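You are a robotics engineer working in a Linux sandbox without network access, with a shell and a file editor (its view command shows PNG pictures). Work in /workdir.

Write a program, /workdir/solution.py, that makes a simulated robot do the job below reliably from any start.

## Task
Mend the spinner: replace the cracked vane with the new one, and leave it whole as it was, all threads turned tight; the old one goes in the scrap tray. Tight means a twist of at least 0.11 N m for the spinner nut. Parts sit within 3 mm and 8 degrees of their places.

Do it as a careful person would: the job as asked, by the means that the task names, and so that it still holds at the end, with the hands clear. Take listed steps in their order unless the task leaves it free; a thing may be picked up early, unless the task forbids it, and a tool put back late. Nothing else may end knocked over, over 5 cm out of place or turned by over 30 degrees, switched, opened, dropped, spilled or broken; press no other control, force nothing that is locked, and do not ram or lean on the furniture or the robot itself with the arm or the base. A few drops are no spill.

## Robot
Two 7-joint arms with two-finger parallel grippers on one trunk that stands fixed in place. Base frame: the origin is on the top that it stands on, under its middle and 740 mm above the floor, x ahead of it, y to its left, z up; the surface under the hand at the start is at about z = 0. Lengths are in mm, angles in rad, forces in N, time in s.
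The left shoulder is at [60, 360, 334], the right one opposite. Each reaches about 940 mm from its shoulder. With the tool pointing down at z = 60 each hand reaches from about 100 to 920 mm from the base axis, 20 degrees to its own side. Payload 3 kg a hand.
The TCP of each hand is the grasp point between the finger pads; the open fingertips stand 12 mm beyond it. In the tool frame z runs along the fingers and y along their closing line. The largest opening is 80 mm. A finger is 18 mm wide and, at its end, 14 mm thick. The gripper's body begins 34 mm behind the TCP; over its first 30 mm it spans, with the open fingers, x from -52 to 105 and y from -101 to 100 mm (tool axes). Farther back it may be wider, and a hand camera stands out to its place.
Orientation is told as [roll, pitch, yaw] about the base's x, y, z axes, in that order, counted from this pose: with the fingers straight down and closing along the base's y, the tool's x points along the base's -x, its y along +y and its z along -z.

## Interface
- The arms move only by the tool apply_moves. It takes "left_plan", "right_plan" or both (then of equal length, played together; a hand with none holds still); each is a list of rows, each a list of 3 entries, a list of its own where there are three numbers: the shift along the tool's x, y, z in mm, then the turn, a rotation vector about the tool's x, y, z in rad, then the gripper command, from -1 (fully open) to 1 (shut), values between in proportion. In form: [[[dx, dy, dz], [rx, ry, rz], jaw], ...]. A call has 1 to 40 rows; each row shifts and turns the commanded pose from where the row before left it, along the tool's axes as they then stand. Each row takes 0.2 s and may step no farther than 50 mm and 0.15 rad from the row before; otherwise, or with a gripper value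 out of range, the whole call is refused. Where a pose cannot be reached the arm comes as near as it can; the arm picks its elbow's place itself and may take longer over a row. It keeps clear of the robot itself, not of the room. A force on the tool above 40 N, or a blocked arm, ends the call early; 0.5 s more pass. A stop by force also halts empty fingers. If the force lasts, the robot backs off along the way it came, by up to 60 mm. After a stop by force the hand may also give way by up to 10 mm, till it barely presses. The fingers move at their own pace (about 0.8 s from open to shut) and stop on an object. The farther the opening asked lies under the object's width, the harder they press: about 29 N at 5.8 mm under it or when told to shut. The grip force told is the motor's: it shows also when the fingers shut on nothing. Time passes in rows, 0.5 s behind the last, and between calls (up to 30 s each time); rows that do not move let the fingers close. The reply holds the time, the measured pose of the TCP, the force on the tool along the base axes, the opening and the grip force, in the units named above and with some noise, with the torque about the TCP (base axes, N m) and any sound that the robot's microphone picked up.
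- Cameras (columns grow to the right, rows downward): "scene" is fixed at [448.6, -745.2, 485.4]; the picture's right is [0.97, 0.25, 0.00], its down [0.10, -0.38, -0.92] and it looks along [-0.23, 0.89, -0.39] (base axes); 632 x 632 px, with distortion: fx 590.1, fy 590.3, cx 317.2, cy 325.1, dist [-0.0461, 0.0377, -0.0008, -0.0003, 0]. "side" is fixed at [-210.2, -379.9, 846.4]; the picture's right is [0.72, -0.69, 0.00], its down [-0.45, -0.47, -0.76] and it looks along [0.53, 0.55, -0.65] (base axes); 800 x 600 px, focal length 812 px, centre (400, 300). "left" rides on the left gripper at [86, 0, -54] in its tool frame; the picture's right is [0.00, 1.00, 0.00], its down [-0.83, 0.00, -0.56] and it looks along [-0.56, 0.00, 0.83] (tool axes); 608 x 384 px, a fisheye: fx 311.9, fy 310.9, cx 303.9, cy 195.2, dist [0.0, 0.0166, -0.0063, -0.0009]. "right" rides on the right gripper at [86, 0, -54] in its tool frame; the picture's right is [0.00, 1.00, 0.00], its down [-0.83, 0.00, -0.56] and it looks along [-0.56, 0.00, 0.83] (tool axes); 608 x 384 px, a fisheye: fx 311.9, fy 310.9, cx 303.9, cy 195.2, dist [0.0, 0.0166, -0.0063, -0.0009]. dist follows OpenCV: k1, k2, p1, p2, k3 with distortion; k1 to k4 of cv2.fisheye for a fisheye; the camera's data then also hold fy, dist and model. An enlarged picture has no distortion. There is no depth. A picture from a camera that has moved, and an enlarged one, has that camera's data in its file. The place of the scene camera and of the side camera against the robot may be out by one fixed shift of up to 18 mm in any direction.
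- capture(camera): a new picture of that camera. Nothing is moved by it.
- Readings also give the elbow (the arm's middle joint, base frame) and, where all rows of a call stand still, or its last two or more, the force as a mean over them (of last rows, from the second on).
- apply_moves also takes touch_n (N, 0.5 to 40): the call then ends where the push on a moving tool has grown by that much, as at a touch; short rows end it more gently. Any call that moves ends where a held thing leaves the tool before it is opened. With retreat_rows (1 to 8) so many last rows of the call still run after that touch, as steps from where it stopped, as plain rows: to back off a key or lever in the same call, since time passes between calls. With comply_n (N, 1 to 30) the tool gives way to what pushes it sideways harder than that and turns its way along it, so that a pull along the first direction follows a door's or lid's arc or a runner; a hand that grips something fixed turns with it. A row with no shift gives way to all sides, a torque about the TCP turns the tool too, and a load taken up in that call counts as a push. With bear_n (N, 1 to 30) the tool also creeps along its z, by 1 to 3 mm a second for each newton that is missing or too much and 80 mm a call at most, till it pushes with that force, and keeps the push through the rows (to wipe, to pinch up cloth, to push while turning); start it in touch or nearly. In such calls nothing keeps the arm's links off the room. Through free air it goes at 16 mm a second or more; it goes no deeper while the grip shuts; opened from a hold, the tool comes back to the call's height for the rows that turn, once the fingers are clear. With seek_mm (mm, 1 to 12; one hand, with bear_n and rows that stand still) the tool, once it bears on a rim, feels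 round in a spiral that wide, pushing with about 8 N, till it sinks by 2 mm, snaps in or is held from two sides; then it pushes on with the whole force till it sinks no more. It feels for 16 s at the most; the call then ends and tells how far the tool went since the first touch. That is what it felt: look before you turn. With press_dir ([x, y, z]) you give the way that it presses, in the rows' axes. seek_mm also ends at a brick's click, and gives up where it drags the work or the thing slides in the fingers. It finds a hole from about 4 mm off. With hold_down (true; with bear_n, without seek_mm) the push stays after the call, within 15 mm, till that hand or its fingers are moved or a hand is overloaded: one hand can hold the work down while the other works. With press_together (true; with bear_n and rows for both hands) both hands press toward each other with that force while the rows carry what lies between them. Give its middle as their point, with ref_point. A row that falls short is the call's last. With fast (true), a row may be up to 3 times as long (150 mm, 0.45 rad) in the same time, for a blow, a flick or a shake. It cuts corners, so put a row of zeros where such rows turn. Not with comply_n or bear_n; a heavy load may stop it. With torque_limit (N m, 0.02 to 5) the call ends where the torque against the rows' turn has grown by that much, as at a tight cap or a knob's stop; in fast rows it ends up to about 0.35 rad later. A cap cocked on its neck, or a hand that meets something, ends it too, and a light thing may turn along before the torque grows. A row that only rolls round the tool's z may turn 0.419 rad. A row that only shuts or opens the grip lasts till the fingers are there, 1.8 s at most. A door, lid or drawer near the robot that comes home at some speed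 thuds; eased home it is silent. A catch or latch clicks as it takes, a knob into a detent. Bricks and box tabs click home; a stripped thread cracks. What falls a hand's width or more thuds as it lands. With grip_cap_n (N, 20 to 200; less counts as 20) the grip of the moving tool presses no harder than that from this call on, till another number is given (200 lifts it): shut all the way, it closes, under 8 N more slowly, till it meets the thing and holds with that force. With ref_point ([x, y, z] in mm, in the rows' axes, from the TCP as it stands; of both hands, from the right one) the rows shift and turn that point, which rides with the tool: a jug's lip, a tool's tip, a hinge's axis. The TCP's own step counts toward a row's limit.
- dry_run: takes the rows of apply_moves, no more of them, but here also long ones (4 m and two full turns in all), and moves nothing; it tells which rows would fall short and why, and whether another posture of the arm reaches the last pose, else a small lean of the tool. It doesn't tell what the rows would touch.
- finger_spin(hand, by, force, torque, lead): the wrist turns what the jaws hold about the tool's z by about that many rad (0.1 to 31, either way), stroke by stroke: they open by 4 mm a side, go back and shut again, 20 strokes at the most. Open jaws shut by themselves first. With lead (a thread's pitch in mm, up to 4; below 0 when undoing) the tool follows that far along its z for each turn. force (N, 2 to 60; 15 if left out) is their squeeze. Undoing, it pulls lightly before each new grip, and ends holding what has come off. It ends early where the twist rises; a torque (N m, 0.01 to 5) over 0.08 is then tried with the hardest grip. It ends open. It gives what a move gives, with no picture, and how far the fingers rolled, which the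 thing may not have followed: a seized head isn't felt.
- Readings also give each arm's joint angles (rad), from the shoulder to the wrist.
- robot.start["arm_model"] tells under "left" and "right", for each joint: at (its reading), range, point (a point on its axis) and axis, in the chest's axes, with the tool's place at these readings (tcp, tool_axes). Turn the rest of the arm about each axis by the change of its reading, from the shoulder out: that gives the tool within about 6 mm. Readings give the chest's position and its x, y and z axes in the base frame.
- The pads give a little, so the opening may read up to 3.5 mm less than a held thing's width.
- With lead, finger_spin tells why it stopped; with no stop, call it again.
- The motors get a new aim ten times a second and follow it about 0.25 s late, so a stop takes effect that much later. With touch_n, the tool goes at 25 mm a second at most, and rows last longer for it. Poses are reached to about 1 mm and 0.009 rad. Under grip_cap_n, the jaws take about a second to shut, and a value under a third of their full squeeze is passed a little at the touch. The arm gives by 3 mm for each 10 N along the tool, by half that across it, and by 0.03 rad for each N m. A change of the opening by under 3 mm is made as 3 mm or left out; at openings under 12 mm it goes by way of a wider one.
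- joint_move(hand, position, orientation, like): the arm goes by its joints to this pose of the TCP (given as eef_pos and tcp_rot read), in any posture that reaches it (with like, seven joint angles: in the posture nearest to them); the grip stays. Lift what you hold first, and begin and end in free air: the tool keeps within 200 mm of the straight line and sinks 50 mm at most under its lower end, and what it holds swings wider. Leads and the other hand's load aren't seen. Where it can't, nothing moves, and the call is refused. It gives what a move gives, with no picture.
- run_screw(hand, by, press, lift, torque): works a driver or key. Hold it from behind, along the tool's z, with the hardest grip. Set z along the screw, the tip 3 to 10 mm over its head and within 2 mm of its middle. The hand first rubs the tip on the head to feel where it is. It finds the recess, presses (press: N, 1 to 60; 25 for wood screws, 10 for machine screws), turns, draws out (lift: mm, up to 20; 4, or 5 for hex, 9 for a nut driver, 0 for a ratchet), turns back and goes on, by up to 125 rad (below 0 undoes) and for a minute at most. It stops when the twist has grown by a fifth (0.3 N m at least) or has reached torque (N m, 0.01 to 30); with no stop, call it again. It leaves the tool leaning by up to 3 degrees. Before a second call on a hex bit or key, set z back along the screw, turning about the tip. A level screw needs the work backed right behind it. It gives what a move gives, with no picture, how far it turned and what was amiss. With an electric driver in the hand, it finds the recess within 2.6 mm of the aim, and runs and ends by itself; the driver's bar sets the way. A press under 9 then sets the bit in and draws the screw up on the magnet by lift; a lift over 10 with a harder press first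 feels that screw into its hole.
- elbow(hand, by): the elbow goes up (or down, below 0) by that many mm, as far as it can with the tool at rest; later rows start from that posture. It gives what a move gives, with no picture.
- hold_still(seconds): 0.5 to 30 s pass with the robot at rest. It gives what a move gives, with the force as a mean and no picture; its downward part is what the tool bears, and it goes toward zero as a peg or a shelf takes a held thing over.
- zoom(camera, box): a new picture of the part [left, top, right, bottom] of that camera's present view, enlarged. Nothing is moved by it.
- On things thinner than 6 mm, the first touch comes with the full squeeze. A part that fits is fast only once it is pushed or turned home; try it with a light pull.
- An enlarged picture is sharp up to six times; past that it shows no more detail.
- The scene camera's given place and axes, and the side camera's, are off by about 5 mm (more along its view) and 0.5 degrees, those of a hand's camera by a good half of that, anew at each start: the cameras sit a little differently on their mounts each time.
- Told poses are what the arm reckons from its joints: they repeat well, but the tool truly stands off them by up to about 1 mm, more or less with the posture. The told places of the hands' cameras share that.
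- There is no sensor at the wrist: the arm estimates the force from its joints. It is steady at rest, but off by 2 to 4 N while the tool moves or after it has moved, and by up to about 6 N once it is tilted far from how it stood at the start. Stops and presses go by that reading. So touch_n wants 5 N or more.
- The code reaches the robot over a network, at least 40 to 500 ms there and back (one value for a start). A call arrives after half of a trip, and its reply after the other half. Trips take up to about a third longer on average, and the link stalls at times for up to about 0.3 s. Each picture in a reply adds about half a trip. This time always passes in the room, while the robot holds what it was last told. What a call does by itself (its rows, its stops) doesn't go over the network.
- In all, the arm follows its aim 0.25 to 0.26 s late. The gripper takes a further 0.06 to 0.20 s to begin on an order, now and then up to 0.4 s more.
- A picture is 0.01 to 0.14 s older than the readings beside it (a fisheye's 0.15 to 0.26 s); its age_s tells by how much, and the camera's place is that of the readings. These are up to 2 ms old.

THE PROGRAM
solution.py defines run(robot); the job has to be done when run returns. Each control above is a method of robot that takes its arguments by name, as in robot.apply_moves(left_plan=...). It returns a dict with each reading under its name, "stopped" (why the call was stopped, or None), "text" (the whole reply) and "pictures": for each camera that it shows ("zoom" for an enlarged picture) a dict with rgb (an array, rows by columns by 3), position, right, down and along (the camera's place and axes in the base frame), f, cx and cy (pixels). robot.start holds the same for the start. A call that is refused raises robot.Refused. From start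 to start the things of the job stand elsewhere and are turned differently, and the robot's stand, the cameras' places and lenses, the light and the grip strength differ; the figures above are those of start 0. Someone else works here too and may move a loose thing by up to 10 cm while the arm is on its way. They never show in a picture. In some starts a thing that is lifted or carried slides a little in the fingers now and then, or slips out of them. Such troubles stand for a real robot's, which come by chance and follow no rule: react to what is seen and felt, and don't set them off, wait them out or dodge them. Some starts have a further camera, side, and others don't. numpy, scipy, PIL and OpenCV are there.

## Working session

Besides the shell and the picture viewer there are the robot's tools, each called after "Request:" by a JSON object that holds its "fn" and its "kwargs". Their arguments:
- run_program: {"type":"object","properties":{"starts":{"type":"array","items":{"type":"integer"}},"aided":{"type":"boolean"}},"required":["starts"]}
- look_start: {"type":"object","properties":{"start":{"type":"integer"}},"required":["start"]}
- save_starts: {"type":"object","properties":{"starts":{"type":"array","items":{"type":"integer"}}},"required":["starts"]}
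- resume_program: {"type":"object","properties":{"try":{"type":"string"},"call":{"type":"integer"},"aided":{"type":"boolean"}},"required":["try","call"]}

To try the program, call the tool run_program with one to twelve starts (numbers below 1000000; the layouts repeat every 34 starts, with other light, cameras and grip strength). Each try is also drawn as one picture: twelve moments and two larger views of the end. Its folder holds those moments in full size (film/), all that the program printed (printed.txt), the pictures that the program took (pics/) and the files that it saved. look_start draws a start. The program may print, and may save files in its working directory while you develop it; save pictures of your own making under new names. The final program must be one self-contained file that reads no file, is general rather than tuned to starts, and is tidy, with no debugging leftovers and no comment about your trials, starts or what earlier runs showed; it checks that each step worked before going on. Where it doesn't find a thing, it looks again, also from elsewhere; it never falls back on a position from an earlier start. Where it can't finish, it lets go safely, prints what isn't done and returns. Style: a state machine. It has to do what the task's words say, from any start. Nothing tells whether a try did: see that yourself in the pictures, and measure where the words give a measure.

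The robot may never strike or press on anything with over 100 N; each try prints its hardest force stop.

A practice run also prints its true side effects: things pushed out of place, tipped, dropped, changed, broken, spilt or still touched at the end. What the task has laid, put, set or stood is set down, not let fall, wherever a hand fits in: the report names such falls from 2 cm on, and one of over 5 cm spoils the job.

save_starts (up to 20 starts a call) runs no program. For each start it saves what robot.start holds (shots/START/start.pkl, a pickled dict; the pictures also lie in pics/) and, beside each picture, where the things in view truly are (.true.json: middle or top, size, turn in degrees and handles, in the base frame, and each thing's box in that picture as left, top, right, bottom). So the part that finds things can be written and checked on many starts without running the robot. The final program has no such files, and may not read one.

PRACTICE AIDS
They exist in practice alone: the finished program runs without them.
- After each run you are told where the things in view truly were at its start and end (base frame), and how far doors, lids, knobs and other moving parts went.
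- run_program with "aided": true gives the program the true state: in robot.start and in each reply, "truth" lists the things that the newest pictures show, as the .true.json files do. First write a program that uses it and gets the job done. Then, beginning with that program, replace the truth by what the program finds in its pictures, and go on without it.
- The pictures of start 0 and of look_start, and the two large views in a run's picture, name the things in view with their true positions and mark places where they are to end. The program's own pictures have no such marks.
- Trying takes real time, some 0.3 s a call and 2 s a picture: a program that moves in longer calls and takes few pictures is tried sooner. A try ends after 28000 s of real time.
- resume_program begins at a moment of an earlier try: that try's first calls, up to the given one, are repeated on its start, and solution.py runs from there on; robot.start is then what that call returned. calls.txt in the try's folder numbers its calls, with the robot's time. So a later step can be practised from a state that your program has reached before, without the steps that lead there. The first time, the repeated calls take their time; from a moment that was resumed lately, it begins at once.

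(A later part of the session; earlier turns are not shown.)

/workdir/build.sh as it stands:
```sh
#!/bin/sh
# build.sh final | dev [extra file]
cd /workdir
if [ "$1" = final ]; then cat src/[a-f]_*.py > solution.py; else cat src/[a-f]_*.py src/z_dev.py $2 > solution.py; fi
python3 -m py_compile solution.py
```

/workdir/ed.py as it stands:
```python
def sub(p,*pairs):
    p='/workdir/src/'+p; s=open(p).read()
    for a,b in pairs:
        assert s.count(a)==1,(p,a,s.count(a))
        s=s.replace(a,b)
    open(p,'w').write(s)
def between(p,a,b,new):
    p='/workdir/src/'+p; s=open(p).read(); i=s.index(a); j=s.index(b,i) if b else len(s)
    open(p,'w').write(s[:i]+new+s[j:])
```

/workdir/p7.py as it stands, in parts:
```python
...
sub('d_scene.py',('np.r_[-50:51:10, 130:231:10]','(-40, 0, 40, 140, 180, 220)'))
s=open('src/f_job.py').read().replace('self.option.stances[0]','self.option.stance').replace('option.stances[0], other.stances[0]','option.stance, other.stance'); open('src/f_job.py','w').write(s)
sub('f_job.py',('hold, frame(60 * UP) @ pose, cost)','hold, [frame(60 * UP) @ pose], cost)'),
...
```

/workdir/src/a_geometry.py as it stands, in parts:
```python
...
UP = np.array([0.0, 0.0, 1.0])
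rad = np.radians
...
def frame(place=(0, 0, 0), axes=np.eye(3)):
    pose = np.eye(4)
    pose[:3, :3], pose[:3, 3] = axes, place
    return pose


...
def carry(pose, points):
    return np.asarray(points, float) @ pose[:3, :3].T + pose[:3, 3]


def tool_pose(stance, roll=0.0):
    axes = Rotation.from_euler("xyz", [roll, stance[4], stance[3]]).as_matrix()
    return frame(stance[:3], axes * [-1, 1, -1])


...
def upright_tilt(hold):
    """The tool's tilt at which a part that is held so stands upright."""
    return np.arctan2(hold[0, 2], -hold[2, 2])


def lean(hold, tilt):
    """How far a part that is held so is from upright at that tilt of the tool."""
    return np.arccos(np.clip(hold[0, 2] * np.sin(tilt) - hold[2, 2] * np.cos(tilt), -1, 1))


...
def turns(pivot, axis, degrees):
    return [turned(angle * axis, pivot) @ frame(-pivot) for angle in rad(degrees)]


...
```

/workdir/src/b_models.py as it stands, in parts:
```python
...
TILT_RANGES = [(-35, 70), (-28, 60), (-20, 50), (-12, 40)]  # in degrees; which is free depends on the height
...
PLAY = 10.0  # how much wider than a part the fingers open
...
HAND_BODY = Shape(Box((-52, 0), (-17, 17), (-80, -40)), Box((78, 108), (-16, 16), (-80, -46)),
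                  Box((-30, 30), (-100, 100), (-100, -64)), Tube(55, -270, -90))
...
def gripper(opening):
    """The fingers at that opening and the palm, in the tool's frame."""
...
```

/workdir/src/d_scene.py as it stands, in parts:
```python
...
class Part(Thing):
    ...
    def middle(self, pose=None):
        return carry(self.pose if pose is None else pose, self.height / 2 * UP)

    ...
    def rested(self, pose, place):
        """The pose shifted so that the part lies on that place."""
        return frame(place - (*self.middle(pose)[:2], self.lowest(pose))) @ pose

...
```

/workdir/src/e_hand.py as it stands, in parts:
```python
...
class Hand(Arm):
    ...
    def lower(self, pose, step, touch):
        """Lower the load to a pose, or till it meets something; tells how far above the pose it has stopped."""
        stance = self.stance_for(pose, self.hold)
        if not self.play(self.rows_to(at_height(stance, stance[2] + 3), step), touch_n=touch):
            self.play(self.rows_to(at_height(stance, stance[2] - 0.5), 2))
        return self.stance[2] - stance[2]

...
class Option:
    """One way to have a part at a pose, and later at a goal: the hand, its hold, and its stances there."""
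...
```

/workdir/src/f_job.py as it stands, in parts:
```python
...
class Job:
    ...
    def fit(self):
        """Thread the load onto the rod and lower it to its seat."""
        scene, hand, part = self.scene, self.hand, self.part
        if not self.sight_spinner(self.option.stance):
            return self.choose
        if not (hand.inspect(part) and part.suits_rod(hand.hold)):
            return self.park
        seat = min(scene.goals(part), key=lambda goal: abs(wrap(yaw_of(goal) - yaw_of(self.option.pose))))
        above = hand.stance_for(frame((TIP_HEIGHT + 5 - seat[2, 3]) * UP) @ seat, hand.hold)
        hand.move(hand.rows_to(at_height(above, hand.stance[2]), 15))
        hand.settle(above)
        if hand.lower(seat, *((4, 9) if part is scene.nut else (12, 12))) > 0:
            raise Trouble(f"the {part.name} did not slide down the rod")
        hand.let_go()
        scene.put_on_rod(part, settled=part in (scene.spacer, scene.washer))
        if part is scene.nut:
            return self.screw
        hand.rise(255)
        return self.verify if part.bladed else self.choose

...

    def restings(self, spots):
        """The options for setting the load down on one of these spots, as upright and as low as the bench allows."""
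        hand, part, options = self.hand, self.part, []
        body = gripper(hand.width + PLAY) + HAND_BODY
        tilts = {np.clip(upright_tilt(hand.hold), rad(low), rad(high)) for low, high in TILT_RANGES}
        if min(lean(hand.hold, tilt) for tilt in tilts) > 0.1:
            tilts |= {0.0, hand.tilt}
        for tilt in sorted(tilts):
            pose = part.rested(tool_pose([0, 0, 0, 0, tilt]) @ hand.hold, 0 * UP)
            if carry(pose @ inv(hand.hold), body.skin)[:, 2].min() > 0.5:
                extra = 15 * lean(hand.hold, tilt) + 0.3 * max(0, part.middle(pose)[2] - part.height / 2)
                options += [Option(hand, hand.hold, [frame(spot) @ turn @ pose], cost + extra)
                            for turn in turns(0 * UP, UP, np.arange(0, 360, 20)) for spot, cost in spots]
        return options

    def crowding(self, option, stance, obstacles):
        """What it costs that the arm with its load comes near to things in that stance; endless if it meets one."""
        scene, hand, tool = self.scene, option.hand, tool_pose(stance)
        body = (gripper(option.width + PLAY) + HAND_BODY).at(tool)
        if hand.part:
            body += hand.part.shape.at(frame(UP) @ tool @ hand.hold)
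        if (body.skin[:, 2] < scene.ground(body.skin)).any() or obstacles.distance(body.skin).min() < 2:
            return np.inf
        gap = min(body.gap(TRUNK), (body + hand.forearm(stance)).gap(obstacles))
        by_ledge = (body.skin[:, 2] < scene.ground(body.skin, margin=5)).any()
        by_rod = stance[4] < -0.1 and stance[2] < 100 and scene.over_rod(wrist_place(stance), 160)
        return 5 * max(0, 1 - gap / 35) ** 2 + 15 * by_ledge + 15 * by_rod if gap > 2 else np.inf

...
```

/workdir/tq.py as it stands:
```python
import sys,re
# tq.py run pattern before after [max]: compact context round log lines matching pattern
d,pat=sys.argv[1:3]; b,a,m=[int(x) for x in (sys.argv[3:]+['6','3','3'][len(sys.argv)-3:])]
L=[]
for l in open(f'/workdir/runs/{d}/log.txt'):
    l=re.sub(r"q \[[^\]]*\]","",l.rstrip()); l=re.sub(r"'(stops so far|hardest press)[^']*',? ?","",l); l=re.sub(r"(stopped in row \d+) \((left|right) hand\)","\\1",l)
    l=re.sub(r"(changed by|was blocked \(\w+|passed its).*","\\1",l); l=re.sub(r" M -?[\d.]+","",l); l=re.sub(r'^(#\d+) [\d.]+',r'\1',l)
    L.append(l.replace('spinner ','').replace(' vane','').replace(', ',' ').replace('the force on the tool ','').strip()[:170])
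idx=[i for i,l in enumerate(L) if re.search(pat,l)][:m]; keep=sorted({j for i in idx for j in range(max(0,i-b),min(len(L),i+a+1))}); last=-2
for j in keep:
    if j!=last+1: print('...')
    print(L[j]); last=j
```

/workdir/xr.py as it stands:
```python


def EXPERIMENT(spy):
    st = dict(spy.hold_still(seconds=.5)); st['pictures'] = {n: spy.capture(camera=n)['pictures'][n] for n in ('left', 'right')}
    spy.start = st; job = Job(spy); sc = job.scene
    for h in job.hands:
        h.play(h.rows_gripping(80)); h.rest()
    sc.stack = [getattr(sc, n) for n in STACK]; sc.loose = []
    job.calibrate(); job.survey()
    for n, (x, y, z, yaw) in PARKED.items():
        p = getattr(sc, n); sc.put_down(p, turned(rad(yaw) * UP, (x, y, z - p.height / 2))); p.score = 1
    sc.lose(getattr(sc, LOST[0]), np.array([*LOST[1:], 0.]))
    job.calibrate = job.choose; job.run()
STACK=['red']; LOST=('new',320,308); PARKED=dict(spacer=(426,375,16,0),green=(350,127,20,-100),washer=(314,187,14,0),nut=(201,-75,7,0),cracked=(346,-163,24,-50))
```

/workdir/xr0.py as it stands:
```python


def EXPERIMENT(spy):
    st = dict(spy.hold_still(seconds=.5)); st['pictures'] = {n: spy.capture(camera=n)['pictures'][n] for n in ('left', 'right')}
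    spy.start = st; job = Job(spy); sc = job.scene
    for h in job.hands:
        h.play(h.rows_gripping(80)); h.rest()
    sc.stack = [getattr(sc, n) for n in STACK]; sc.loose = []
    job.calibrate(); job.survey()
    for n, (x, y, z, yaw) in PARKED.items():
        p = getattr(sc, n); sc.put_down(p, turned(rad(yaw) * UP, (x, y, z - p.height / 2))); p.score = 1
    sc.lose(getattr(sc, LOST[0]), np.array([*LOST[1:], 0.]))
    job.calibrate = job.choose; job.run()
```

Request:
{"fn": "resume_program", "kwargs": {"try": "022_start81", "call": 184, "aided": true}}

```text
start 81: the program ran to its end; ended at 586 s after 154 calls; force stops 0; side effects: none; picture: runs/024_start81/film.png
truly, at the start (base frame, mm): spinner foot middle [221.0, 78.0, 108.0], turned -89.0 degrees; red vane middle [221.0, 78.0, 62.0], turned -89.0 degrees; vane spacer middle [221.0, 78.0, 89.0], turned -89.0 degrees; new vane middle [315.0, 310.0, 29.0], turned -89.0 degrees; vane spacer middle [221.0, 78.0, 143.0], turned -89.0 degrees; green vane middle [221.0, 78.0, 170.0], turned -89.0 degrees; thrust washer middle [221.0, 78.0, 194.0], turned -89.0 degrees; spinner nut middle [221.0, 78.0, 208.0], turned -89.0 degrees; cracked vane middle [221.0, 78.0, 116.0], turned -89.0 degrees; scrap top [342.0, -164.0, 4.0], turned -91.0 degrees; spinner leaflet middle [565.0, 48.0, 133.0], turned -89.0 degrees; vane board middle [314.0, 310.0, 12.0], turned -89.0 degrees
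truly, at the end (base frame, mm): spinner foot middle [220.0, 77.0, 108.0], turned -86.0 degrees; red vane middle [219.0, 77.0, 62.0], turned -86.0 degrees; vane spacer middle [219.0, 77.0, 89.0], turned -86.0 degrees; new vane middle [219.0, 77.0, 116.0], turned 94.0 degrees; vane spacer middle [220.0, 77.0, 143.0], turned -95.0 degrees; green vane middle [220.0, 78.0, 170.0], turned -85.0 degrees; thrust washer middle [350.0, -3.0, 13.0], turned -80.0 degrees; spinner nut middle [201.0, -75.0, 7.0], turned -25.0 degrees; cracked vane middle [346.0, -163.0, 24.0], turned -50.0 degrees; scrap top [342.0, -164.0, 4.0], turned -91.0 degrees; vane board middle [314.0, 310.0, 12.0], turned -89.0 degrees
grasp: the new vane is not between the fingers
park: there is no room to put the washer down
park: there is no room to put the washer down
park: there is no room to put the washer down
park: there is no room to put the washer down
park: there is no room to put the washer down
park: there is no room to put the washer down
park: there is no room to put the washer down
park: there is no room to put the washer down
park: there is no room to put the washer down
park: there is no room to put the washer down
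park: there is no room to put the washer down
park: there is no room to put the washer down
park: there is no room to put the washer down
park: there is no room to put the washer down
park: there is no room to put the washer down
park: there is no room to put the washer down
park: there is no room to put the washer down
park: there is no room to put the washer down
park: there is no room to put the washer down
finish: there is no room to put the washer down
Not done: the washer is not in its place; the nut is not screwed tight
```

```bash
cd /workdir && python3 tq.py 024_start81 'no room' 34 0 1 | grep -v '^>>' | cut -c1-170; grep -E '>>.*washer' runs/024_start81/log.txt | cut -c1-100 | tail -4
```

```text
...
#131 r [314.5 187.3 47.7] [0.003 0.534 1.567] F [-1.1 -0.8 -1.1] o 9.0
== park washer
plan ('right' 27.6 [[350 -1 17 100 -20]])
== set_down washer
#133 r [349.6 -1.8 52.6] [0.002 -0.346 1.74] F [-3.0 -1.7 0.4] o 9.0
@134 inspect washer False [345.4 -2.3 48.5] y-48.0 t74.0 ERR [0.4 -0.7 0.8] true tilt 90 hold [1.1 4.2 3.9] sh [0.19]
#135 r [350.0 -1.4 20.2] [0.002 -0.346 1.738] F [-2.6 -1.5 -1.6] o 9.0
#136 r [350.0 -1.5 17.4] [0.002 -0.345 1.74] F [-1.7 -2.9 0.5] o 9.0
lower -0.482252205317959
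#137 r [349.9 -1.5 17.3] [0.002 -0.345 1.74] F [-1.5 -1.9 -1.3] o 19.9
#138 r [349.1 -1.8 67.2] [0.002 -0.345 1.74] F [-3.3 -1.3 -0.1] o 19.9
@139 locate washer [344.9 -2.0 13.6] y-79.8 t90.0 ERR [-0.7 0.8 0.6] true tilt 90 score 0.60 sh [0.82 0.83 0.68]
== approach washer
plan ('right' 14.4 [[351 -1 16 190 -25]])
#141 r [349.2 -1.8 67.0] [0.002 -0.345 1.74] F [-3.4 -1.3 -0.1] o 37.8
#142 r [350.7 -1.2 66.4] [0.003 -0.433 -2.962] F [-2.4 -1.6 0.0] o 37.8
@143 locate washer [345.9 -2.9 14.3] y-79.4 t89.4 ERR [0.3 -0.1 1.3] true tilt 90 score 0.66 sh [0.94 0.95 0.7]
== grasp washer
#144 r [350.6 -1.4 66.4] [-0.002 -0.426 -2.967] F [-1.9 -1.0 0.1] o 37.8
#145 r [350.7 -2.5 66.1] [-0.002 -0.426 -2.967] F [-1.9 -1.3 0.1] o 37.8
#146 r [350.6 -2.0 16.1] [-0.002 -0.426 -2.965] F [-3.1 -0.2 1.8] o 37.8
@147 locate washer [346.6 -3.1 13.8] y-79.8 t89.6 ERR [1.0 -0.4 0.8] true tilt 90 score 0.33 sh [0.95 0.07]
#148 r [352.1 -2.3 16.4] [-0.001 -0.426 -2.976] F [-3.5 -0.7 1.4] o 37.8
#149 r [352.0 -2.3 16.3] [-0.001 -0.426 -2.976] F [-3.5 -0.7 1.3] o 26.9
== lift washer
#150 r [352.2 -2.3 48.0] [-0.001 -0.426 -2.976] F [-3.7 -0.7 -1.3] o 26.9
== park washer
plan None
!! TROUBLE there is no room to put the washer down
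      >> thrust washer [350, 0, 14, -80, 90]
      >> thrust washer [350, -2, 13, -80, 90]
      >> thrust washer [350, -3, 45, -80, 90]
      >> thrust washer [350, -2, 14, -80, 90]
```

```bash
cd /workdir && python3 - <<'EOF'
from ed import *
between('f_job.py',"    def restings(self","    def crowding(self",'''    def restings(self, spots):
        """The options for setting the load down on one of these spots, as upright and low as the bench allows."""
        hand, part, options = self.hand, self.part, []
        body = gripper(hand.width + PLAY) + HAND_BODY
        tilts = [np.clip(upright_tilt(hand.hold), rad(low), rad(high)) for low, high in TILT_RANGES]
        for tilt in np.unique(np.round(tilts + [0, hand.tilt], 2)):
            pose = part.rested(tool_pose([0, 0, 0, 0, tilt]) @ hand.hold, 0 * UP)
            drop = max(0, 0.5 - carry(pose @ inv(hand.hold), body.skin)[:, 2].min())
            extra = 15 * lean(hand.hold, tilt) + 0.3 * max(0, part.middle(pose)[2] - part.height / 2) + drop
            if drop < 8:
                options += [Option(hand, hand.hold, [frame(spot + (drop + 0.01) * UP) @ turn @ pose], cost + extra)
                            for turn in turns(0 * UP, UP, np.arange(0, 360, 20)) for spot, cost in spots]
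        return options

''')
sub('f_job.py',("(drop + 0.01) * UP","drop * UP"))
EOF
(cat xr0.py; echo "STACK=['red','new','spacer','green']; LOST=('washer',350,-3); PARKED=dict(nut=(201,-75,7,0),cracked=(346,-163,24,-50))") > xr.py; ./build.sh dev xr.py; tail -3 runs/024_start81/calls.txt; head -2 runs/024_start81/calls.txt; grep -c . runs/024_start81/calls.txt; cp src/f_job.py /tmp/f.py; python3 n24.py 0 5 9 14 | cut -c1-220;  SRC=/workdir/old/src6 python3 n24.py 0 5 9 14 | cut -c1-220
```

```text
336 578.9 s apply_moves
337 581.4 s apply_moves
338 586.0 s joint_move
1 0.2 s capture
2 0.8 s capture
338
0 9s nut r0.1>3.5[200,-25,13,180,0] was r0.0>4.5[350,0,13,100,0] gre l2.2>6.0[352,201,41,20,45] spa l0.2>7.0[377,425,26,0,45] cra r2.4>0.4[348,-152,45,40,45] new l2.8>1.6 spa l0.4>0.2 gre l3.0>1.0 was r0.0>0.0 nut l0.4>1
5 19s nut r0.3>5.9[525,-275,13,40,0] was r0.3>6.5[400,-25,13,40,0] gre l0.5>3.2[327,124,41,-20,45] spa l0.1>7.4[377,401,25,20,45] cra r3.0>1.1[308,-191,45,60,45] new l1.0>0.3 spa l0.1>0.1 gre l0.5>0.1 was r0.2>0.1 nut r0
9 9s nut r0.0>4.0[200,-50,13,140,0] was r0.0>5.3[525,-275,13,80,0] gre r2.6>7.0[226,202,41,60,45] spa l0.1>6.6[377,301,26,20,45] cra r2.4>1.0[334,-168,45,60,45] new l3.2>2.2 spa l0.3>0.1 gre r4.9>1.2 was r0.0>0.0 nut l0.
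14 9s nut r0.2>2.9[200,200,13,120,0] was r0.2>5.5[525,-300,13,40,0] gre l0.4>4.8[352,151,41,20,45] spa l0.1>8.4[427,401,26,20,45] cra r2.3>1.0[308,-188,45,60,45] new l0.8>0.3 spa l0.2>0.1 gre l1.4>0.2 was r0.0>0.2 nut r0
0 8s nut r0.1>3.5[200,-25,13,180,0] was r0.0>4.5[350,0,13,100,0] gre l2.2>5.9[352,201,41,20,45] spa l0.2>6.9[377,425,25,0,45] cra r2.4>0.3[348,-152,45,40,45] new l2.8>1.6 spa l0.4>0.2 gre l3.0>1.0 was r0.0>0.0 nut l0.4>1
5 18s nut r0.3>5.9[525,-275,13,40,0] was r0.3>6.5[400,-25,13,40,0] gre l0.5>2.8[327,149,41,-20,45] spa l0.1>7.6[377,401,24,20,45] cra r3.0>1.0[308,-191,45,60,45] new l1.0>0.3 spa l0.1>0.1 gre l0.6>0.3 was r0.2>0.1 nut r0
9 6s nut r0.0>4.0[200,-50,13,140,0] was r0.0>5.3[525,-275,13,80,0] gre r2.6>6.9[226,202,41,60,45] spa l0.1>5.2[327,225,16,0,45] cra r2.4>0.9[334,-168,45,60,45] new l3.2>2.2 spa l0.1>0.1 gre r4.9>1.3 was r0.0>0.0 nut l0.3
14 7s nut r0.2>2.9[200,200,13,120,0] was r0.2>5.5[525,-300,13,40,0] gre l0.4>4.7[352,151,41,20,45] spa l0.1>8.3[427,401,25,20,45] cra r2.3>1.0[308,-188,45,60,45] new l0.8>0.3 spa l0.2>0.1 gre l1.4>0.2 was r0.0>0.2 nut r0
```

Request:
{"fn": "resume_program", "kwargs": {"try": "024_start81", "call": 338, "aided": true}}

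```text
start 81: the program ran to its end; ended at 878 s after 135 calls; force stops 0; side effects: none; picture: runs/025_start81/film.png
truly, at the start (base frame, mm): spinner foot middle [221.0, 78.0, 108.0], turned -89.0 degrees; red vane middle [221.0, 78.0, 62.0], turned -89.0 degrees; vane spacer middle [221.0, 78.0, 89.0], turned -89.0 degrees; new vane middle [315.0, 310.0, 29.0], turned -89.0 degrees; vane spacer middle [221.0, 78.0, 143.0], turned -89.0 degrees; green vane middle [221.0, 78.0, 170.0], turned -89.0 degrees; thrust washer middle [221.0, 78.0, 194.0], turned -89.0 degrees; spinner nut middle [221.0, 78.0, 208.0], turned -89.0 degrees; cracked vane middle [221.0, 78.0, 116.0], turned -89.0 degrees; scrap top [342.0, -164.0, 4.0], turned -91.0 degrees; spinner leaflet middle [565.0, 48.0, 133.0], turned -89.0 degrees; vane board middle [314.0, 310.0, 12.0], turned -89.0 degrees
truly, at the end (base frame, mm): spinner foot middle [219.0, 77.0, 108.0], turned -88.0 degrees; red vane middle [218.0, 77.0, 62.0], turned -88.0 degrees; vane spacer middle [218.0, 77.0, 89.0], turned -88.0 degrees; new vane middle [219.0, 77.0, 116.0], turned 92.0 degrees; vane spacer middle [219.0, 77.0, 143.0], turned -97.0 degrees; green vane middle [219.0, 77.0, 170.0], turned -87.0 degrees; thrust washer middle [219.0, 77.0, 194.0], turned -124.0 degrees; spinner nut middle [219.0, 77.0, 208.0], turned 77.0 degrees; cracked vane middle [346.0, -163.0, 24.0], turned -50.0 degrees; scrap top [342.0, -164.0, 4.0], turned -91.0 degrees; vane board middle [314.0, 310.0, 12.0], turned -89.0 degrees
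The spinner is mended.
```

```bash
cd /workdir && grep -E 'plan \(|>>.*washer|lower' runs/025_start81/log.txt | sed 's/spinner //g; s/, / /g' | cut -c1-110 | head -24
```

```text
   plan ('right' 14.4 [[350 -3 16 190 -25]])
      >> thrust washer [350 -4 45 -80 90]
   plan ('right' 16.3 [[327 151 14 20 40]])
      >> thrust washer [325 150 191 177 25]
      >> thrust washer [325 150 47 177 26]
      >> thrust washer [325 150 47 177 25]
      >> thrust washer [325 151 14 177 25]
   lower -0.5097298840670295
      >> thrust washer [328 153 5 -180 0]
   plan ('left' 6.1 [[329 152 16 -21 45]])
      >> thrust washer [328 153 49 -180 0]
   plan ('left' 5.3 [[277 376 25 20 45]])
      >> thrust washer [275 375 47 -139 0]
      >> thrust washer [275 375 15 -139 0]
   lower -0.48676277197965945
   plan ('right' 4.1 [[274 373 24 130 -12]])
      >> thrust washer [274 373 14 -139 0]
      >> thrust washer [274 373 50 -139 0]
   plan ('right' 0.5 [[218 76 205 144 -12]])
      >> thrust washer [217 76 244 -125 0]
      >> thrust washer [219 77 244 -125 0]
      >> thrust washer [219 77 227 -125 1]
      >> thrust washer [219 77 197 -125 0]
      >> thrust washer [219 77 194 -125 0]
```

```bash
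cd /workdir && ./build.sh dev
```

```text
(no output)
```

Request:
{"fn": "run_program", "kwargs": {"starts": [114,115,116,117,118,119,120,121,122,123,124,125], "aided": true}}

```text
start 114: the program ran to its end; ended at 532 s after 266 calls; force stops 0; side effects: none; picture: runs/026_start114/film.png
truly, at the start (base frame, mm): spinner foot middle [126.0, 30.0, 108.0], turned -86.0 degrees; red vane middle [126.0, 30.0, 62.0], turned -86.0 degrees; vane spacer middle [126.0, 30.0, 89.0], turned -86.0 degrees; new vane middle [313.0, 315.0, 29.0], turned -88.0 degrees; vane spacer middle [126.0, 30.0, 143.0], turned -86.0 degrees; green vane middle [126.0, 30.0, 170.0], turned -86.0 degrees; thrust washer middle [126.0, 30.0, 194.0], turned -86.0 degrees; spinner nut middle [126.0, 30.0, 208.0], turned -86.0 degrees; cracked vane middle [126.0, 30.0, 116.0], turned -86.0 degrees; scrap top [315.0, -165.0, 4.0], turned -103.0 degrees; spinner leaflet middle [570.0, 59.0, 133.0], turned -88.0 degrees
truly, at the end (base frame, mm): spinner foot middle [124.0, 31.0, 108.0], turned -84.0 degrees; red vane middle [124.0, 31.0, 62.0], turned -84.0 degrees; vane spacer middle [124.0, 31.0, 89.0], turned -84.0 degrees; new vane middle [125.0, 31.0, 116.0], turned -83.0 degrees; vane spacer middle [124.0, 31.0, 143.0], turned -92.0 degrees; green vane middle [124.0, 31.0, 170.0], turned -83.0 degrees; thrust washer middle [124.0, 31.0, 194.0], turned -144.0 degrees; spinner nut middle [124.0, 31.0, 208.0], turned -150.0 degrees; cracked vane middle [320.0, -165.0, 24.0], turned -70.0 degrees; scrap top [315.0, -165.0, 4.0], turned -103.0 degrees; vane board middle [313.0, 315.0, 12.0], turned -88.0 degrees
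The spinner is mended.

start 115: the program ran to its end; ended at 543 s after 277 calls; force stops 0; side effects: none; picture: runs/026_start115/film.png
truly, at the start (base frame, mm): spinner foot middle [221.0, 78.0, 108.0], turned -89.0 degrees; red vane middle [221.0, 78.0, 62.0], turned -89.0 degrees; vane spacer middle [221.0, 78.0, 89.0], turned -89.0 degrees; new vane middle [315.0, 310.0, 29.0], turned -89.0 degrees; vane spacer middle [221.0, 78.0, 143.0], turned -89.0 degrees; green vane middle [221.0, 78.0, 170.0], turned -89.0 degrees; thrust washer middle [221.0, 78.0, 194.0], turned -89.0 degrees; spinner nut middle [221.0, 78.0, 208.0], turned -89.0 degrees; cracked vane middle [221.0, 78.0, 116.0], turned -89.0 degrees; scrap top [342.0, -164.0, 4.0], turned -91.0 degrees; spinner leaflet middle [565.0, 48.0, 133.0], turned -89.0 degrees; vane board middle [314.0, 310.0, 12.0], turned -89.0 degrees
truly, at the end (base frame, mm): spinner foot middle [220.0, 79.0, 108.0], turned -92.0 degrees; red vane middle [220.0, 79.0, 62.0], turned -92.0 degrees; vane spacer middle [220.0, 79.0, 89.0], turned -92.0 degrees; new vane middle [220.0, 79.0, 116.0], turned -93.0 degrees; vane spacer middle [220.0, 78.0, 143.0], turned -100.0 degrees; green vane middle [220.0, 78.0, 170.0], turned -93.0 degrees; thrust washer middle [220.0, 78.0, 194.0], turned -119.0 degrees; spinner nut middle [220.0, 79.0, 208.0], turned 71.0 degrees; cracked vane middle [347.0, -161.0, 24.0], turned -48.0 degrees; scrap top [342.0, -164.0, 4.0], turned -91.0 degrees; vane board middle [314.0, 310.0, 12.0], turned -89.0 degrees
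set_down: the washer slipped out of the fingers
fit: the washer did not slide down the rod
The spinner is mended.

start 116: the program ran to its end; ended at 541 s after 274 calls; force stops 0; side effects: none; picture: runs/026_start116/film.png
truly, at the start (base frame, mm): spinner foot middle [254.0, 27.0, 108.0], turned -115.0 degrees; red vane middle [254.0, 27.0, 62.0], turned -115.0 degrees; vane spacer middle [254.0, 27.0, 89.0], turned -115.0 degrees; new vane middle [342.0, 345.0, 29.0], turned -98.0 degrees; vane spacer middle [254.0, 27.0, 143.0], turned -115.0 degrees; green vane middle [254.0, 27.0, 170.0], turned -115.0 degrees; thrust washer middle [254.0, 27.0, 194.0], turned -115.0 degrees; spinner nut middle [254.0, 27.0, 208.0], turned -115.0 degrees; cracked vane middle [254.0, 27.0, 116.0], turned -115.0 degrees; scrap top [307.0, -190.0, 4.0], turned -86.0 degrees; spinner leaflet middle [549.0, 48.0, 133.0], turned -98.0 degrees
truly, at the end (base frame, mm): spinner foot middle [254.0, 29.0, 108.0], turned -112.0 degrees; red vane middle [254.0, 29.0, 62.0], turned -112.0 degrees; vane spacer middle [254.0, 29.0, 89.0], turned -112.0 degrees; new vane middle [255.0, 29.0, 116.0], turned -112.0 degrees; vane spacer middle [255.0, 29.0, 143.0], turned -112.0 degrees; green vane middle [255.0, 29.0, 170.0], turned -110.0 degrees; thrust washer middle [255.0, 29.0, 194.0], turned -129.0 degrees; spinner nut middle [254.0, 29.0, 208.0], turned -12.0 degrees; cracked vane middle [312.0, -190.0, 24.0], turned -70.0 degrees; scrap top [307.0, -190.0, 4.0], turned -86.0 degrees; vane board middle [342.0, 345.0, 12.0], turned -98.0 degrees
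fit: the washer did not slide down the rod
The spinner is mended.

start 117: the program ran to its end; ended at 548 s after 289 calls; force stops 0; side effects: none; picture: runs/026_start117/film.png
truly, at the start (base frame, mm): spinner foot middle [345.0, 107.0, 108.0], turned -53.0 degrees; red vane middle [345.0, 107.0, 62.0], turned -53.0 degrees; vane spacer middle [345.0, 107.0, 89.0], turned -53.0 degrees; new vane middle [306.0, 338.0, 29.0], turned -88.0 degrees; vane spacer middle [345.0, 107.0, 143.0], turned -53.0 degrees; green vane middle [345.0, 107.0, 170.0], turned -53.0 degrees; thrust washer middle [345.0, 107.0, 194.0], turned -53.0 degrees; spinner nut middle [345.0, 107.0, 208.0], turned -53.0 degrees; cracked vane middle [345.0, 107.0, 116.0], turned -53.0 degrees; scrap top [342.0, -209.0, 4.0], turned -87.0 degrees; spinner leaflet middle [561.0, 80.0, 133.0], turned -88.0 degrees; vane board middle [306.0, 339.0, 12.0], turned -88.0 degrees; scrap tray middle [342.0, -209.0, 15.0], turned -87.0 degrees
truly, at the end (base frame, mm): spinner foot middle [344.0, 105.0, 108.0], turned -52.0 degrees; red vane middle [345.0, 105.0, 62.0], turned -52.0 degrees; vane spacer middle [345.0, 105.0, 89.0], turned -52.0 degrees; new vane middle [345.0, 105.0, 116.0], turned -51.0 degrees; vane spacer middle [345.0, 105.0, 143.0], turned -61.0 degrees; green vane middle [345.0, 105.0, 170.0], turned -51.0 degrees; thrust washer middle [345.0, 105.0, 194.0], turned -61.0 degrees; spinner nut middle [344.0, 105.0, 208.0], turned -35.0 degrees; cracked vane middle [348.0, -207.0, 24.0], turned -41.0 degrees; scrap top [342.0, -209.0, 4.0], turned -87.0 degrees; vane board middle [306.0, 339.0, 12.0], turned -88.0 degrees; scrap tray middle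 [342.0, -209.0, 15.0], turned -87.0 degrees
lift: the nut slipped out of the fingers
The spinner is mended.

start 118: the program ran to its end; ended at 509 s after 266 calls; force stops 0; side effects: none; picture: runs/026_start118/film.png
truly, at the start (base frame, mm): spinner foot middle [242.0, 113.0, 108.0], turned -84.0 degrees; red vane middle [242.0, 113.0, 62.0], turned -84.0 degrees; vane spacer middle [242.0, 113.0, 89.0], turned -84.0 degrees; new vane middle [314.0, 311.0, 29.0], turned -87.0 degrees; vane spacer middle [242.0, 113.0, 143.0], turned -84.0 degrees; green vane middle [242.0, 113.0, 170.0], turned -84.0 degrees; thrust washer middle [242.0, 113.0, 194.0], turned -84.0 degrees; spinner nut middle [242.0, 113.0, 208.0], turned -84.0 degrees; cracked vane middle [242.0, 113.0, 116.0], turned -84.0 degrees; scrap top [323.0, -211.0, 4.0], turned -75.0 degrees; spinner leaflet middle [572.0, 57.0, 133.0], turned -87.0 degrees; vane board middle [313.0, 311.0, 12.0], turned -87.0 degrees; scrap tray middle [323.0, -211.0, 15.0], turned -75.0 degrees
truly, at the end (base frame, mm): spinner foot middle [241.0, 114.0, 108.0], turned -86.0 degrees; red vane middle [241.0, 114.0, 62.0], turned -86.0 degrees; vane spacer middle [241.0, 114.0, 89.0], turned -86.0 degrees; new vane middle [241.0, 114.0, 116.0], turned -85.0 degrees; vane spacer middle [241.0, 114.0, 143.0], turned -84.0 degrees; green vane middle [241.0, 114.0, 170.0], turned -85.0 degrees; thrust washer middle [241.0, 114.0, 194.0], turned -85.0 degrees; spinner nut middle [241.0, 114.0, 208.0], turned -20.0 degrees; cracked vane middle [327.0, -207.0, 24.0], turned -50.0 degrees; scrap top [323.0, -211.0, 4.0], turned -75.0 degrees; vane board middle [313.0, 311.0, 12.0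], turned -87.0 degrees; scrap tray middle [323.0, -211.0, 15.0], turned -75.0 degrees
The spinner is mended.

start 119: the program ran to its end; ended at 575 s after 268 calls; force stops 0; side effects: none; picture: runs/026_start119/film.png
truly, at the start (base frame, mm): spinner foot middle [353.0, 11.0, 108.0], turned -48.0 degrees; red vane middle [353.0, 11.0, 62.0], turned -48.0 degrees; vane spacer middle [353.0, 11.0, 89.0], turned -48.0 degrees; new vane middle [309.0, 268.0, 29.0], turned -87.0 degrees; vane spacer middle [353.0, 11.0, 143.0], turned -48.0 degrees; green vane middle [353.0, 11.0, 170.0], turned -48.0 degrees; thrust washer middle [353.0, 11.0, 194.0], turned -48.0 degrees; spinner nut middle [353.0, 11.0, 208.0], turned -48.0 degrees; cracked vane middle [353.0, 11.0, 116.0], turned -48.0 degrees; scrap top [306.0, -220.0, 4.0], turned -95.0 degrees; spinner leaflet middle [567.0, 13.0, 133.0], turned -88.0 degrees
truly, at the end (base frame, mm): spinner foot middle [354.0, 11.0, 108.0], turned -49.0 degrees; red vane middle [353.0, 11.0, 62.0], turned -49.0 degrees; vane spacer middle [353.0, 11.0, 89.0], turned -49.0 degrees; new vane middle [354.0, 11.0, 116.0], turned -49.0 degrees; vane spacer middle [354.0, 10.0, 143.0], turned -49.0 degrees; green vane middle [353.0, 11.0, 170.0], turned -49.0 degrees; thrust washer middle [354.0, 11.0, 194.0], turned -50.0 degrees; spinner nut middle [354.0, 11.0, 208.0], turned -15.0 degrees; cracked vane middle [310.0, -219.0, 24.0], turned -60.0 degrees; scrap top [306.0, -220.0, 4.0], turned -95.0 degrees; vane board middle [309.0, 268.0, 12.0], turned -87.0 degrees; scrap tray middle [306.0, -220.0, 15.0], turned -95.0 degrees
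The spinner is mended.

start 120: the program ran to its end; ended at 553 s after 272 calls; force stops 0; side effects: none; picture: runs/026_start120/film.png
truly, at the start (base frame, mm): spinner foot middle [202.0, 34.0, 108.0], turned -51.0 degrees; red vane middle [202.0, 34.0, 62.0], turned -51.0 degrees; vane spacer middle [202.0, 34.0, 89.0], turned -51.0 degrees; new vane middle [299.0, 332.0, 29.0], turned -90.0 degrees; vane spacer middle [202.0, 34.0, 143.0], turned -51.0 degrees; green vane middle [202.0, 34.0, 170.0], turned -51.0 degrees; thrust washer middle [202.0, 34.0, 194.0], turned -51.0 degrees; spinner nut middle [202.0, 34.0, 208.0], turned -51.0 degrees; cracked vane middle [202.0, 34.0, 116.0], turned -51.0 degrees; scrap top [322.0, -193.0, 4.0], turned -97.0 degrees; spinner leaflet middle [545.0, 66.0, 133.0], turned -90.0 degrees
truly, at the end (base frame, mm): spinner foot middle [201.0, 33.0, 108.0], turned -50.0 degrees; red vane middle [201.0, 33.0, 62.0], turned -50.0 degrees; vane spacer middle [201.0, 33.0, 89.0], turned -50.0 degrees; new vane middle [201.0, 33.0, 116.0], turned 130.0 degrees; vane spacer middle [201.0, 33.0, 143.0], turned -50.0 degrees; green vane middle [201.0, 33.0, 170.0], turned -50.0 degrees; thrust washer middle [201.0, 33.0, 194.0], turned -109.0 degrees; spinner nut middle [201.0, 33.0, 208.0], turned -8.0 degrees; cracked vane middle [325.0, -192.0, 24.0], turned -61.0 degrees; scrap top [322.0, -193.0, 4.0], turned -97.0 degrees; vane board middle [299.0, 332.0, 12.0], turned -90.0 degrees
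The spinner is mended.

start 121: the program ran to its end; ended at 502 s after 275 calls; force stops 0; side effects: none; picture: runs/026_start121/film.png
truly, at the start (base frame, mm): spinner foot middle [310.0, -6.0, 108.0], turned -83.0 degrees; red vane middle [310.0, -6.0, 62.0], turned -83.0 degrees; vane spacer middle [310.0, -6.0, 89.0], turned -83.0 degrees; new vane middle [315.0, 278.0, 29.0], turned -89.0 degrees; vane spacer middle [310.0, -6.0, 143.0], turned -83.0 degrees; green vane middle [310.0, -6.0, 170.0], turned -83.0 degrees; thrust washer middle [310.0, -6.0, 194.0], turned -83.0 degrees; spinner nut middle [310.0, -6.0, 208.0], turned -83.0 degrees; cracked vane middle [310.0, -6.0, 116.0], turned -83.0 degrees; scrap top [347.0, -235.0, 4.0], turned -94.0 degrees; spinner leaflet middle [563.0, 14.0, 133.0], turned -90.0 degrees; scrap tray middle [347.0, -235.0, 15.0], turned -94.0 degrees
truly, at the end (base frame, mm): spinner foot middle [311.0, -7.0, 108.0], turned -76.0 degrees; red vane middle [311.0, -7.0, 62.0], turned -76.0 degrees; vane spacer middle [311.0, -7.0, 89.0], turned -76.0 degrees; new vane middle [311.0, -6.0, 116.0], turned -76.0 degrees; vane spacer middle [312.0, -7.0, 143.0], turned -76.0 degrees; green vane middle [312.0, -7.0, 170.0], turned -76.0 degrees; thrust washer middle [312.0, -6.0, 194.0], turned 97.0 degrees; spinner nut middle [311.0, -7.0, 208.0], turned -25.0 degrees; cracked vane middle [350.0, -232.0, 24.0], turned -61.0 degrees; scrap top [347.0, -235.0, 4.0], turned -94.0 degrees; vane board middle [315.0, 278.0, 12.0], turned -90.0 degrees; scrap tray middle [347.0, -235.0, 15.0], turned -94.0 degrees
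fit: the washer did not slide down the rod
The spinner is mended.

start 122: the program ran to its end; ended at 483 s after 266 calls; force stops 0; side effects: none; picture: runs/026_start122/film.png
truly, at the start (base frame, mm): spinner foot middle [329.0, 115.0, 108.0], turned -53.0 degrees; red vane middle [329.0, 115.0, 62.0], turned -53.0 degrees; vane spacer middle [329.0, 115.0, 89.0], turned -53.0 degrees; new vane middle [341.0, 396.0, 29.0], turned -97.0 degrees; vane spacer middle [329.0, 115.0, 143.0], turned -53.0 degrees; green vane middle [329.0, 115.0, 170.0], turned -53.0 degrees; thrust washer middle [329.0, 115.0, 194.0], turned -53.0 degrees; spinner nut middle [329.0, 115.0, 208.0], turned -53.0 degrees; cracked vane middle [329.0, 115.0, 116.0], turned -53.0 degrees; scrap top [314.0, -170.0, 4.0], turned -76.0 degrees; spinner leaflet middle [552.0, 101.0, 133.0], turned -97.0 degrees; vane board middle [341.0, 396.0, 12.0], turned -97.0 degrees
truly, at the end (base frame, mm): spinner foot middle [328.0, 116.0, 108.0], turned -55.0 degrees; red vane middle [328.0, 116.0, 62.0], turned -55.0 degrees; vane spacer middle [328.0, 116.0, 89.0], turned -55.0 degrees; new vane middle [329.0, 116.0, 116.0], turned -54.0 degrees; vane spacer middle [329.0, 116.0, 143.0], turned -54.0 degrees; green vane middle [329.0, 116.0, 170.0], turned -54.0 degrees; thrust washer middle [329.0, 116.0, 194.0], turned -54.0 degrees; spinner nut middle [328.0, 116.0, 208.0], turned -18.0 degrees; cracked vane middle [317.0, -166.0, 24.0], turned -20.0 degrees; scrap top [314.0, -170.0, 4.0], turned -76.0 degrees; vane board middle [341.0, 396.0, 12.0], turned -97.0 degrees
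approach: the right arm fell short
The spinner is mended.

start 123: the program ran to its end; ended at 552 s after 267 calls; force stops 0; side effects: none; picture: runs/026_start123/film.png
truly, at the start (base frame, mm): spinner foot middle [184.0, 100.0, 108.0], turned -55.0 degrees; red vane middle [184.0, 100.0, 62.0], turned -55.0 degrees; vane spacer middle [184.0, 100.0, 89.0], turned -55.0 degrees; new vane middle [331.0, 354.0, 29.0], turned -94.0 degrees; vane spacer middle [184.0, 100.0, 143.0], turned -55.0 degrees; green vane middle [184.0, 100.0, 170.0], turned -55.0 degrees; thrust washer middle [184.0, 100.0, 194.0], turned -55.0 degrees; spinner nut middle [184.0, 100.0, 208.0], turned -55.0 degrees; cracked vane middle [184.0, 100.0, 116.0], turned -55.0 degrees; scrap top [329.0, -183.0, 4.0], turned -80.0 degrees; spinner leaflet middle [556.0, 70.0, 133.0], turned -95.0 degrees; vane board middle [331.0, 354.0, 12.0], turned -94.0 degrees
truly, at the end (base frame, mm): spinner foot middle [184.0, 99.0, 108.0], turned -56.0 degrees; red vane middle [184.0, 99.0, 62.0], turned -56.0 degrees; vane spacer middle [184.0, 99.0, 89.0], turned -56.0 degrees; new vane middle [184.0, 100.0, 116.0], turned 124.0 degrees; vane spacer middle [184.0, 99.0, 143.0], turned -25.0 degrees; green vane middle [184.0, 99.0, 170.0], turned -56.0 degrees; thrust washer middle [184.0, 99.0, 194.0], turned -58.0 degrees; spinner nut middle [184.0, 99.0, 208.0], turned -7.0 degrees; cracked vane middle [336.0, -181.0, 24.0], turned -50.0 degrees; scrap top [329.0, -183.0, 4.0], turned -80.0 degrees; vane board middle [331.0, 354.0, 12.0], turned -94.0 degrees
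The spinner is mended.

start 124: the program ran to its end; ended at 493 s after 265 calls; force stops 0; side effects: none; picture: runs/026_start124/film.png
truly, at the start (base frame, mm): spinner foot middle [206.0, 109.0, 108.0], turned -118.0 degrees; red vane middle [206.0, 109.0, 62.0], turned -118.0 degrees; vane spacer middle [206.0, 109.0, 89.0], turned -118.0 degrees; new vane middle [336.0, 344.0, 29.0], turned -95.0 degrees; vane spacer middle [206.0, 109.0, 143.0], turned -118.0 degrees; green vane middle [206.0, 109.0, 170.0], turned -118.0 degrees; thrust washer middle [206.0, 109.0, 194.0], turned -118.0 degrees; spinner nut middle [206.0, 109.0, 208.0], turned -118.0 degrees; cracked vane middle [206.0, 109.0, 116.0], turned -118.0 degrees; scrap top [290.0, -165.0, 4.0], turned -99.0 degrees; spinner leaflet middle [555.0, 56.0, 133.0], turned -96.0 degrees; vane board middle [335.0, 345.0, 12.0], turned -95.0 degrees
truly, at the end (base frame, mm): spinner foot middle [203.0, 110.0, 108.0], turned -114.0 degrees; red vane middle [203.0, 110.0, 62.0], turned -114.0 degrees; vane spacer middle [203.0, 110.0, 89.0], turned -114.0 degrees; new vane middle [203.0, 110.0, 116.0], turned -114.0 degrees; vane spacer middle [203.0, 109.0, 143.0], turned -115.0 degrees; green vane middle [203.0, 110.0, 170.0], turned -114.0 degrees; thrust washer middle [203.0, 110.0, 194.0], turned -144.0 degrees; spinner nut middle [203.0, 110.0, 208.0], turned -85.0 degrees; cracked vane middle [294.0, -161.0, 24.0], turned -48.0 degrees; scrap top [290.0, -165.0, 4.0], turned -99.0 degrees; vane board middle [335.0, 345.0, 12.0], turned -95.0 degrees
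The spinner is mended.

start 125: the program ran to its end; ended at 588 s after 269 calls; force stops 0; side effects: none; picture: runs/026_start125/film.png
truly, at the start (base frame, mm): spinner foot middle [185.0, 23.0, 108.0], turned -116.0 degrees; red vane middle [185.0, 23.0, 62.0], turned -116.0 degrees; vane spacer middle [185.0, 23.0, 89.0], turned -116.0 degrees; new vane middle [306.0, 352.0, 29.0], turned -87.0 degrees; vane spacer middle [185.0, 23.0, 143.0], turned -116.0 degrees; green vane middle [185.0, 23.0, 170.0], turned -116.0 degrees; thrust washer middle [185.0, 23.0, 194.0], turned -116.0 degrees; spinner nut middle [185.0, 23.0, 208.0], turned -116.0 degrees; cracked vane middle [185.0, 23.0, 116.0], turned -116.0 degrees; scrap top [349.0, -216.0, 4.0], turned -101.0 degrees; spinner leaflet middle [563.0, 97.0, 133.0], turned -88.0 degrees
truly, at the end (base frame, mm): spinner foot middle [185.0, 23.0, 108.0], turned -119.0 degrees; red vane middle [185.0, 23.0, 62.0], turned -119.0 degrees; vane spacer middle [185.0, 23.0, 89.0], turned -119.0 degrees; new vane middle [185.0, 23.0, 116.0], turned -119.0 degrees; vane spacer middle [185.0, 23.0, 143.0], turned -108.0 degrees; green vane middle [185.0, 23.0, 170.0], turned -119.0 degrees; thrust washer middle [185.0, 23.0, 194.0], turned -105.0 degrees; spinner nut middle [185.0, 23.0, 208.0], turned -75.0 degrees; cracked vane middle [352.0, -214.0, 24.0], turned -100.0 degrees; scrap top [349.0, -216.0, 4.0], turned -101.0 degrees; vane board middle [306.0, 352.0, 12.0], turned -87.0 degrees; scrap tray middle [349.0, -216.0, 15.0], turned -101.0 degrees
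The spinner is mended.
```

```bash
cd /workdir && for s in 115 116 121; do python3 tq.py 026_start$s 'did not slide' 14 0 1 | grep -v '^\.\.\.' | cut -c1-150; echo; done; python3 tq.py 026_start122 'fell short' 5 0 1 | cut -c1-150; grep -B2 'fell short' runs/026_start122/log.txt | grep -o 'q \[[^]]*\]'
```

```text
plan ('right' 0.0 [[222 78 203 111 0]])
== fit washer
#204 r [222.6 79.0 253.8] [0.0 0.002 1.937] F [1.6 -0.1 2.8] o 26.7
>> thrust washer [223 78 245 -95 0]
@205 align True [222.2 79.6 0.0] y-88.6 t0.0 ERR [0.2 0.6 0.0] -0.6 sh [0.63 0.59]
@206 tip None [221.8 79.2 0.0] y-88.6 t0.0 ERR [-0.2 0.2 0.0] -0.6 sh [0.54 0.34]
@207 inspect washer True [222.9 77.6 240.6] y1.0 t0.6 ERR [-0.1 -0.4 0.1] hold [1.3 0.2 13.2] sh [0.85]
#208 r [222.0 82.1 254.0] [0.002 0.016 1.946] F [0.8 -0.8 1.9] o 26.7
>> thrust washer [222 81 245 -94 1]
#209 r [221.7 80.8 235.1] [0.002 0.004 1.946] F [0.3 -0.2 1.7] o 26.7
>> thrust washer [222 79 226 -94 0]
#210 r [221.4 80.7 211.2] [-0.004 0.012 1.946] F [-0.6 -2.4 0.5] o 26.7  ['stopped in row 3: changed by
>> thrust washer [222 79 202 -94 1]
lower 8.060075390211608
!! TROUBLE the washer did not slide down the rod

plan ('right' 0.2 [[255 30 203 110 0]])
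== fit washer
#205 r [253.5 30.1 254.4] [0.004 0.0 1.925] F [-0.5 1.5 -0.6] o 26.3
>> thrust washer [254 28 246 -109 0]
@206 align True [255.4 30.3 0.0] y70.4 t0.0 ERR [0.4 1.3 0.0] 0.4 sh [0.64 0.65]
@207 tip None [254.6 30.0 0.0] y70.4 t0.0 ERR [-0.4 1.0 0.0] 0.4 sh [0.52 0.5]
@208 inspect washer True [253.8 28.6 241.3] y70.3 t0.1 ERR [-0.2 0.6 -0.2] hold [1.5 0.2 13.1] sh [0.84]
#209 r [253.5 30.7 254.3] [0.004 0.0 1.925] F [-0.6 2.1 -0.4] o 26.3
#210 r [254.1 30.8 234.7] [-0.005 0.004 1.934] F [0.0 -0.5 0.2] o 26.3
>> thrust washer [255 29 226 -109 0]
#211 r [254.4 31.7 235.2] [0.0 0.0 1.927] F [-0.8 -0.6 0.9] o 26.3
#212 r [254.1 31.8 211.3] [0.0 0.002 1.928] F [-1.8 -0.6 2.6] o 26.1  ['stopped in row 3: changed by
>> thrust washer [255 30 203 -108 1]
lower 8.22489109074155
!! TROUBLE the washer did not slide down the rod

plan ('right' 0.2 [[311 -7 203 97 0]])
== fit washer
#205 r [311.2 -6.4 255.1] [0.001 0.0 1.695] F [-1.0 -0.3 0.7] o 26.9
>> thrust washer [311 -5 247 117 0]
@206 align True [311.2 -6.1 0.0] y-73.1 t0.0 ERR [1.2 0.9 0.0] -0.1 sh [0.64 0.67]
@207 tip None [311.3 -7.6 0.0] y-73.1 t0.0 ERR [1.3 -0.6 0.0] -0.1 sh [0.57 0.58]
@208 inspect washer True [310.9 -4.8 241.7] y117.1 t0.6 ERR [-0.1 0.2 0.2] hold [-1.6 0.1 13.4] sh [0.83]
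#209 r [312.1 -9.4 255.0] [0.005 0.009 1.686] F [-0.5 -1.2 0.4] o 26.9
>> thrust washer [312 -8 246 117 0]
#210 r [311.4 -9.2 235.2] [-0.003 0.013 1.686] F [-0.6 -1.2 0.4] o 26.9
>> thrust washer [311 -8 227 117 0]
#211 r [311.1 -8.5 211.3] [-0.003 0.011 1.686] F [-1.3 0.3 0.7] o 26.9  ['stopped in row 3: changed by
>> thrust washer [311 -7 203 117 0]
lower 7.842107264267781
!! TROUBLE the washer did not slide down the rod

...
#96 l [376.1 326.2 339.4] [0.0 0.782 0.353] F [-1.0 1.7 0.8] o 27.6
#97 l [400.4 400.0 400.2] [-0.005 0.516 -0.003] F [-1.6 1.0 -0.6] o 27.6
plan ('right' 3.3 [[330 117 137 48 45] [321 -165 45 62 45]])
#99 r [400.4 -399.9 400.2] [-0.002 0.518 0.0] F [-0.9 -1.4 1.8] o 31.9
#100 r [350.4 130.3 293.1] [0.0 0.778 0.812] F [-1.1 -2.7 2.0] o 31.9
!! TROUBLE the right arm fell short
q [-0.0, -0.3, -0.1, 2.2, -0.1, 1.8, -0.1]
q [0.7, 0.7, 0.5, 1.2, -0.1, 2.0, 0.3]
```

```bash
cd /workdir && python3 - <<'EOF'
from ed import *
sub('f_job.py',("""        if hand.lower(seat, *((4, 9) if part is scene.nut else (12, 12))) > 0:
""","""        step, touch = (4, 9) if part is scene.nut else (12, 12)
        if all(hand.lower(seat, step, touch) > 0 for _ in range(2)):  # it may catch on the rod's shoulder once
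"""))
EOF
grep -E '^(==|!!)' runs/022_start80/log.txt | sed 's/== //; s/ vane//; s/ TROUBLE//' | awk '{k=$1" "$2; if(k==p){n++} else {if(p!="")printf "%s%s; ", p,(n>1?"x"n:""); p=k;n=1}} END{print p}' | cut -c1-1800; echo; grep -E '^(==|!!)' runs/022_start90/log.txt | sed 's/== //; s/ vane//; s/ TROUBLE//' | awk '{k=$1" "$2; if(k==p){n++} else {if(p!="")printf "%s%s; ", p,(n>1?"x"n:""); p=k;n=1}} END{print p}' | tail -c 700
```

```text
survey nut; search nut; approach nut; grasp nut; unscrew nut; lift nut; park nut; set_down nut; approach washer; grasp washer; lift washer; park washer; set_down washer; !! the; recover washer; search washer; approach green; grasp green; lift green; park green; set_down green; approach spacer; grasp spacer; lift spacer; park spacer; set_down spacer; approach cracked; grasp cracked; lift cracked; scrap cracked; set_down cracked; approach new; grasp new; lift new; fit new; !! the; recover new; verify new; search newx2; read new; approach newx44; grasp new; lift new; park new; set_down new; !! injected; recover new; lift new; park new; set_down new; approach new; grasp new; lift new; park new; set_down new; approach new; grasp new; lift new; park new; set_down new; approach new; grasp new; lift new; fit new; verify new; approach spacer; grasp spacer; lift spacer; fit spacer; approach greenx2; grasp green; lift green; fit green; verify green; approach washer; grasp washer; lift washer; fit washer; approach nut; grasp nut; lift nut; fit nut; screw nut; tighten nut; check nut; finish nut

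pproach cracked; grasp cracked; lift cracked; scrap cracked; set_down cracked; approach new; grasp new; lift new; fit new; verify new; approach spacer; grasp spacer; lift spacer; fit spacer; approach green; grasp green; lift green; fit green; verify green; approach washer; grasp washer; lift washer; fit washer; approach nut; grasp nut; lift nut; fit nut; !! the; recover nut; approach nut; grasp nut; !! the; recover nut; search nutx5; approach nutx9; grasp nut; lift nut; park nut; set_down nut; search nut; approach nut; grasp nut; lift nut; park nut; set_down nut; approach nut; grasp nut; lift nut; fit nut; !! the; recover nut; lift nut; fit nut; screw nut; tighten nut; check nut; finish nut
```

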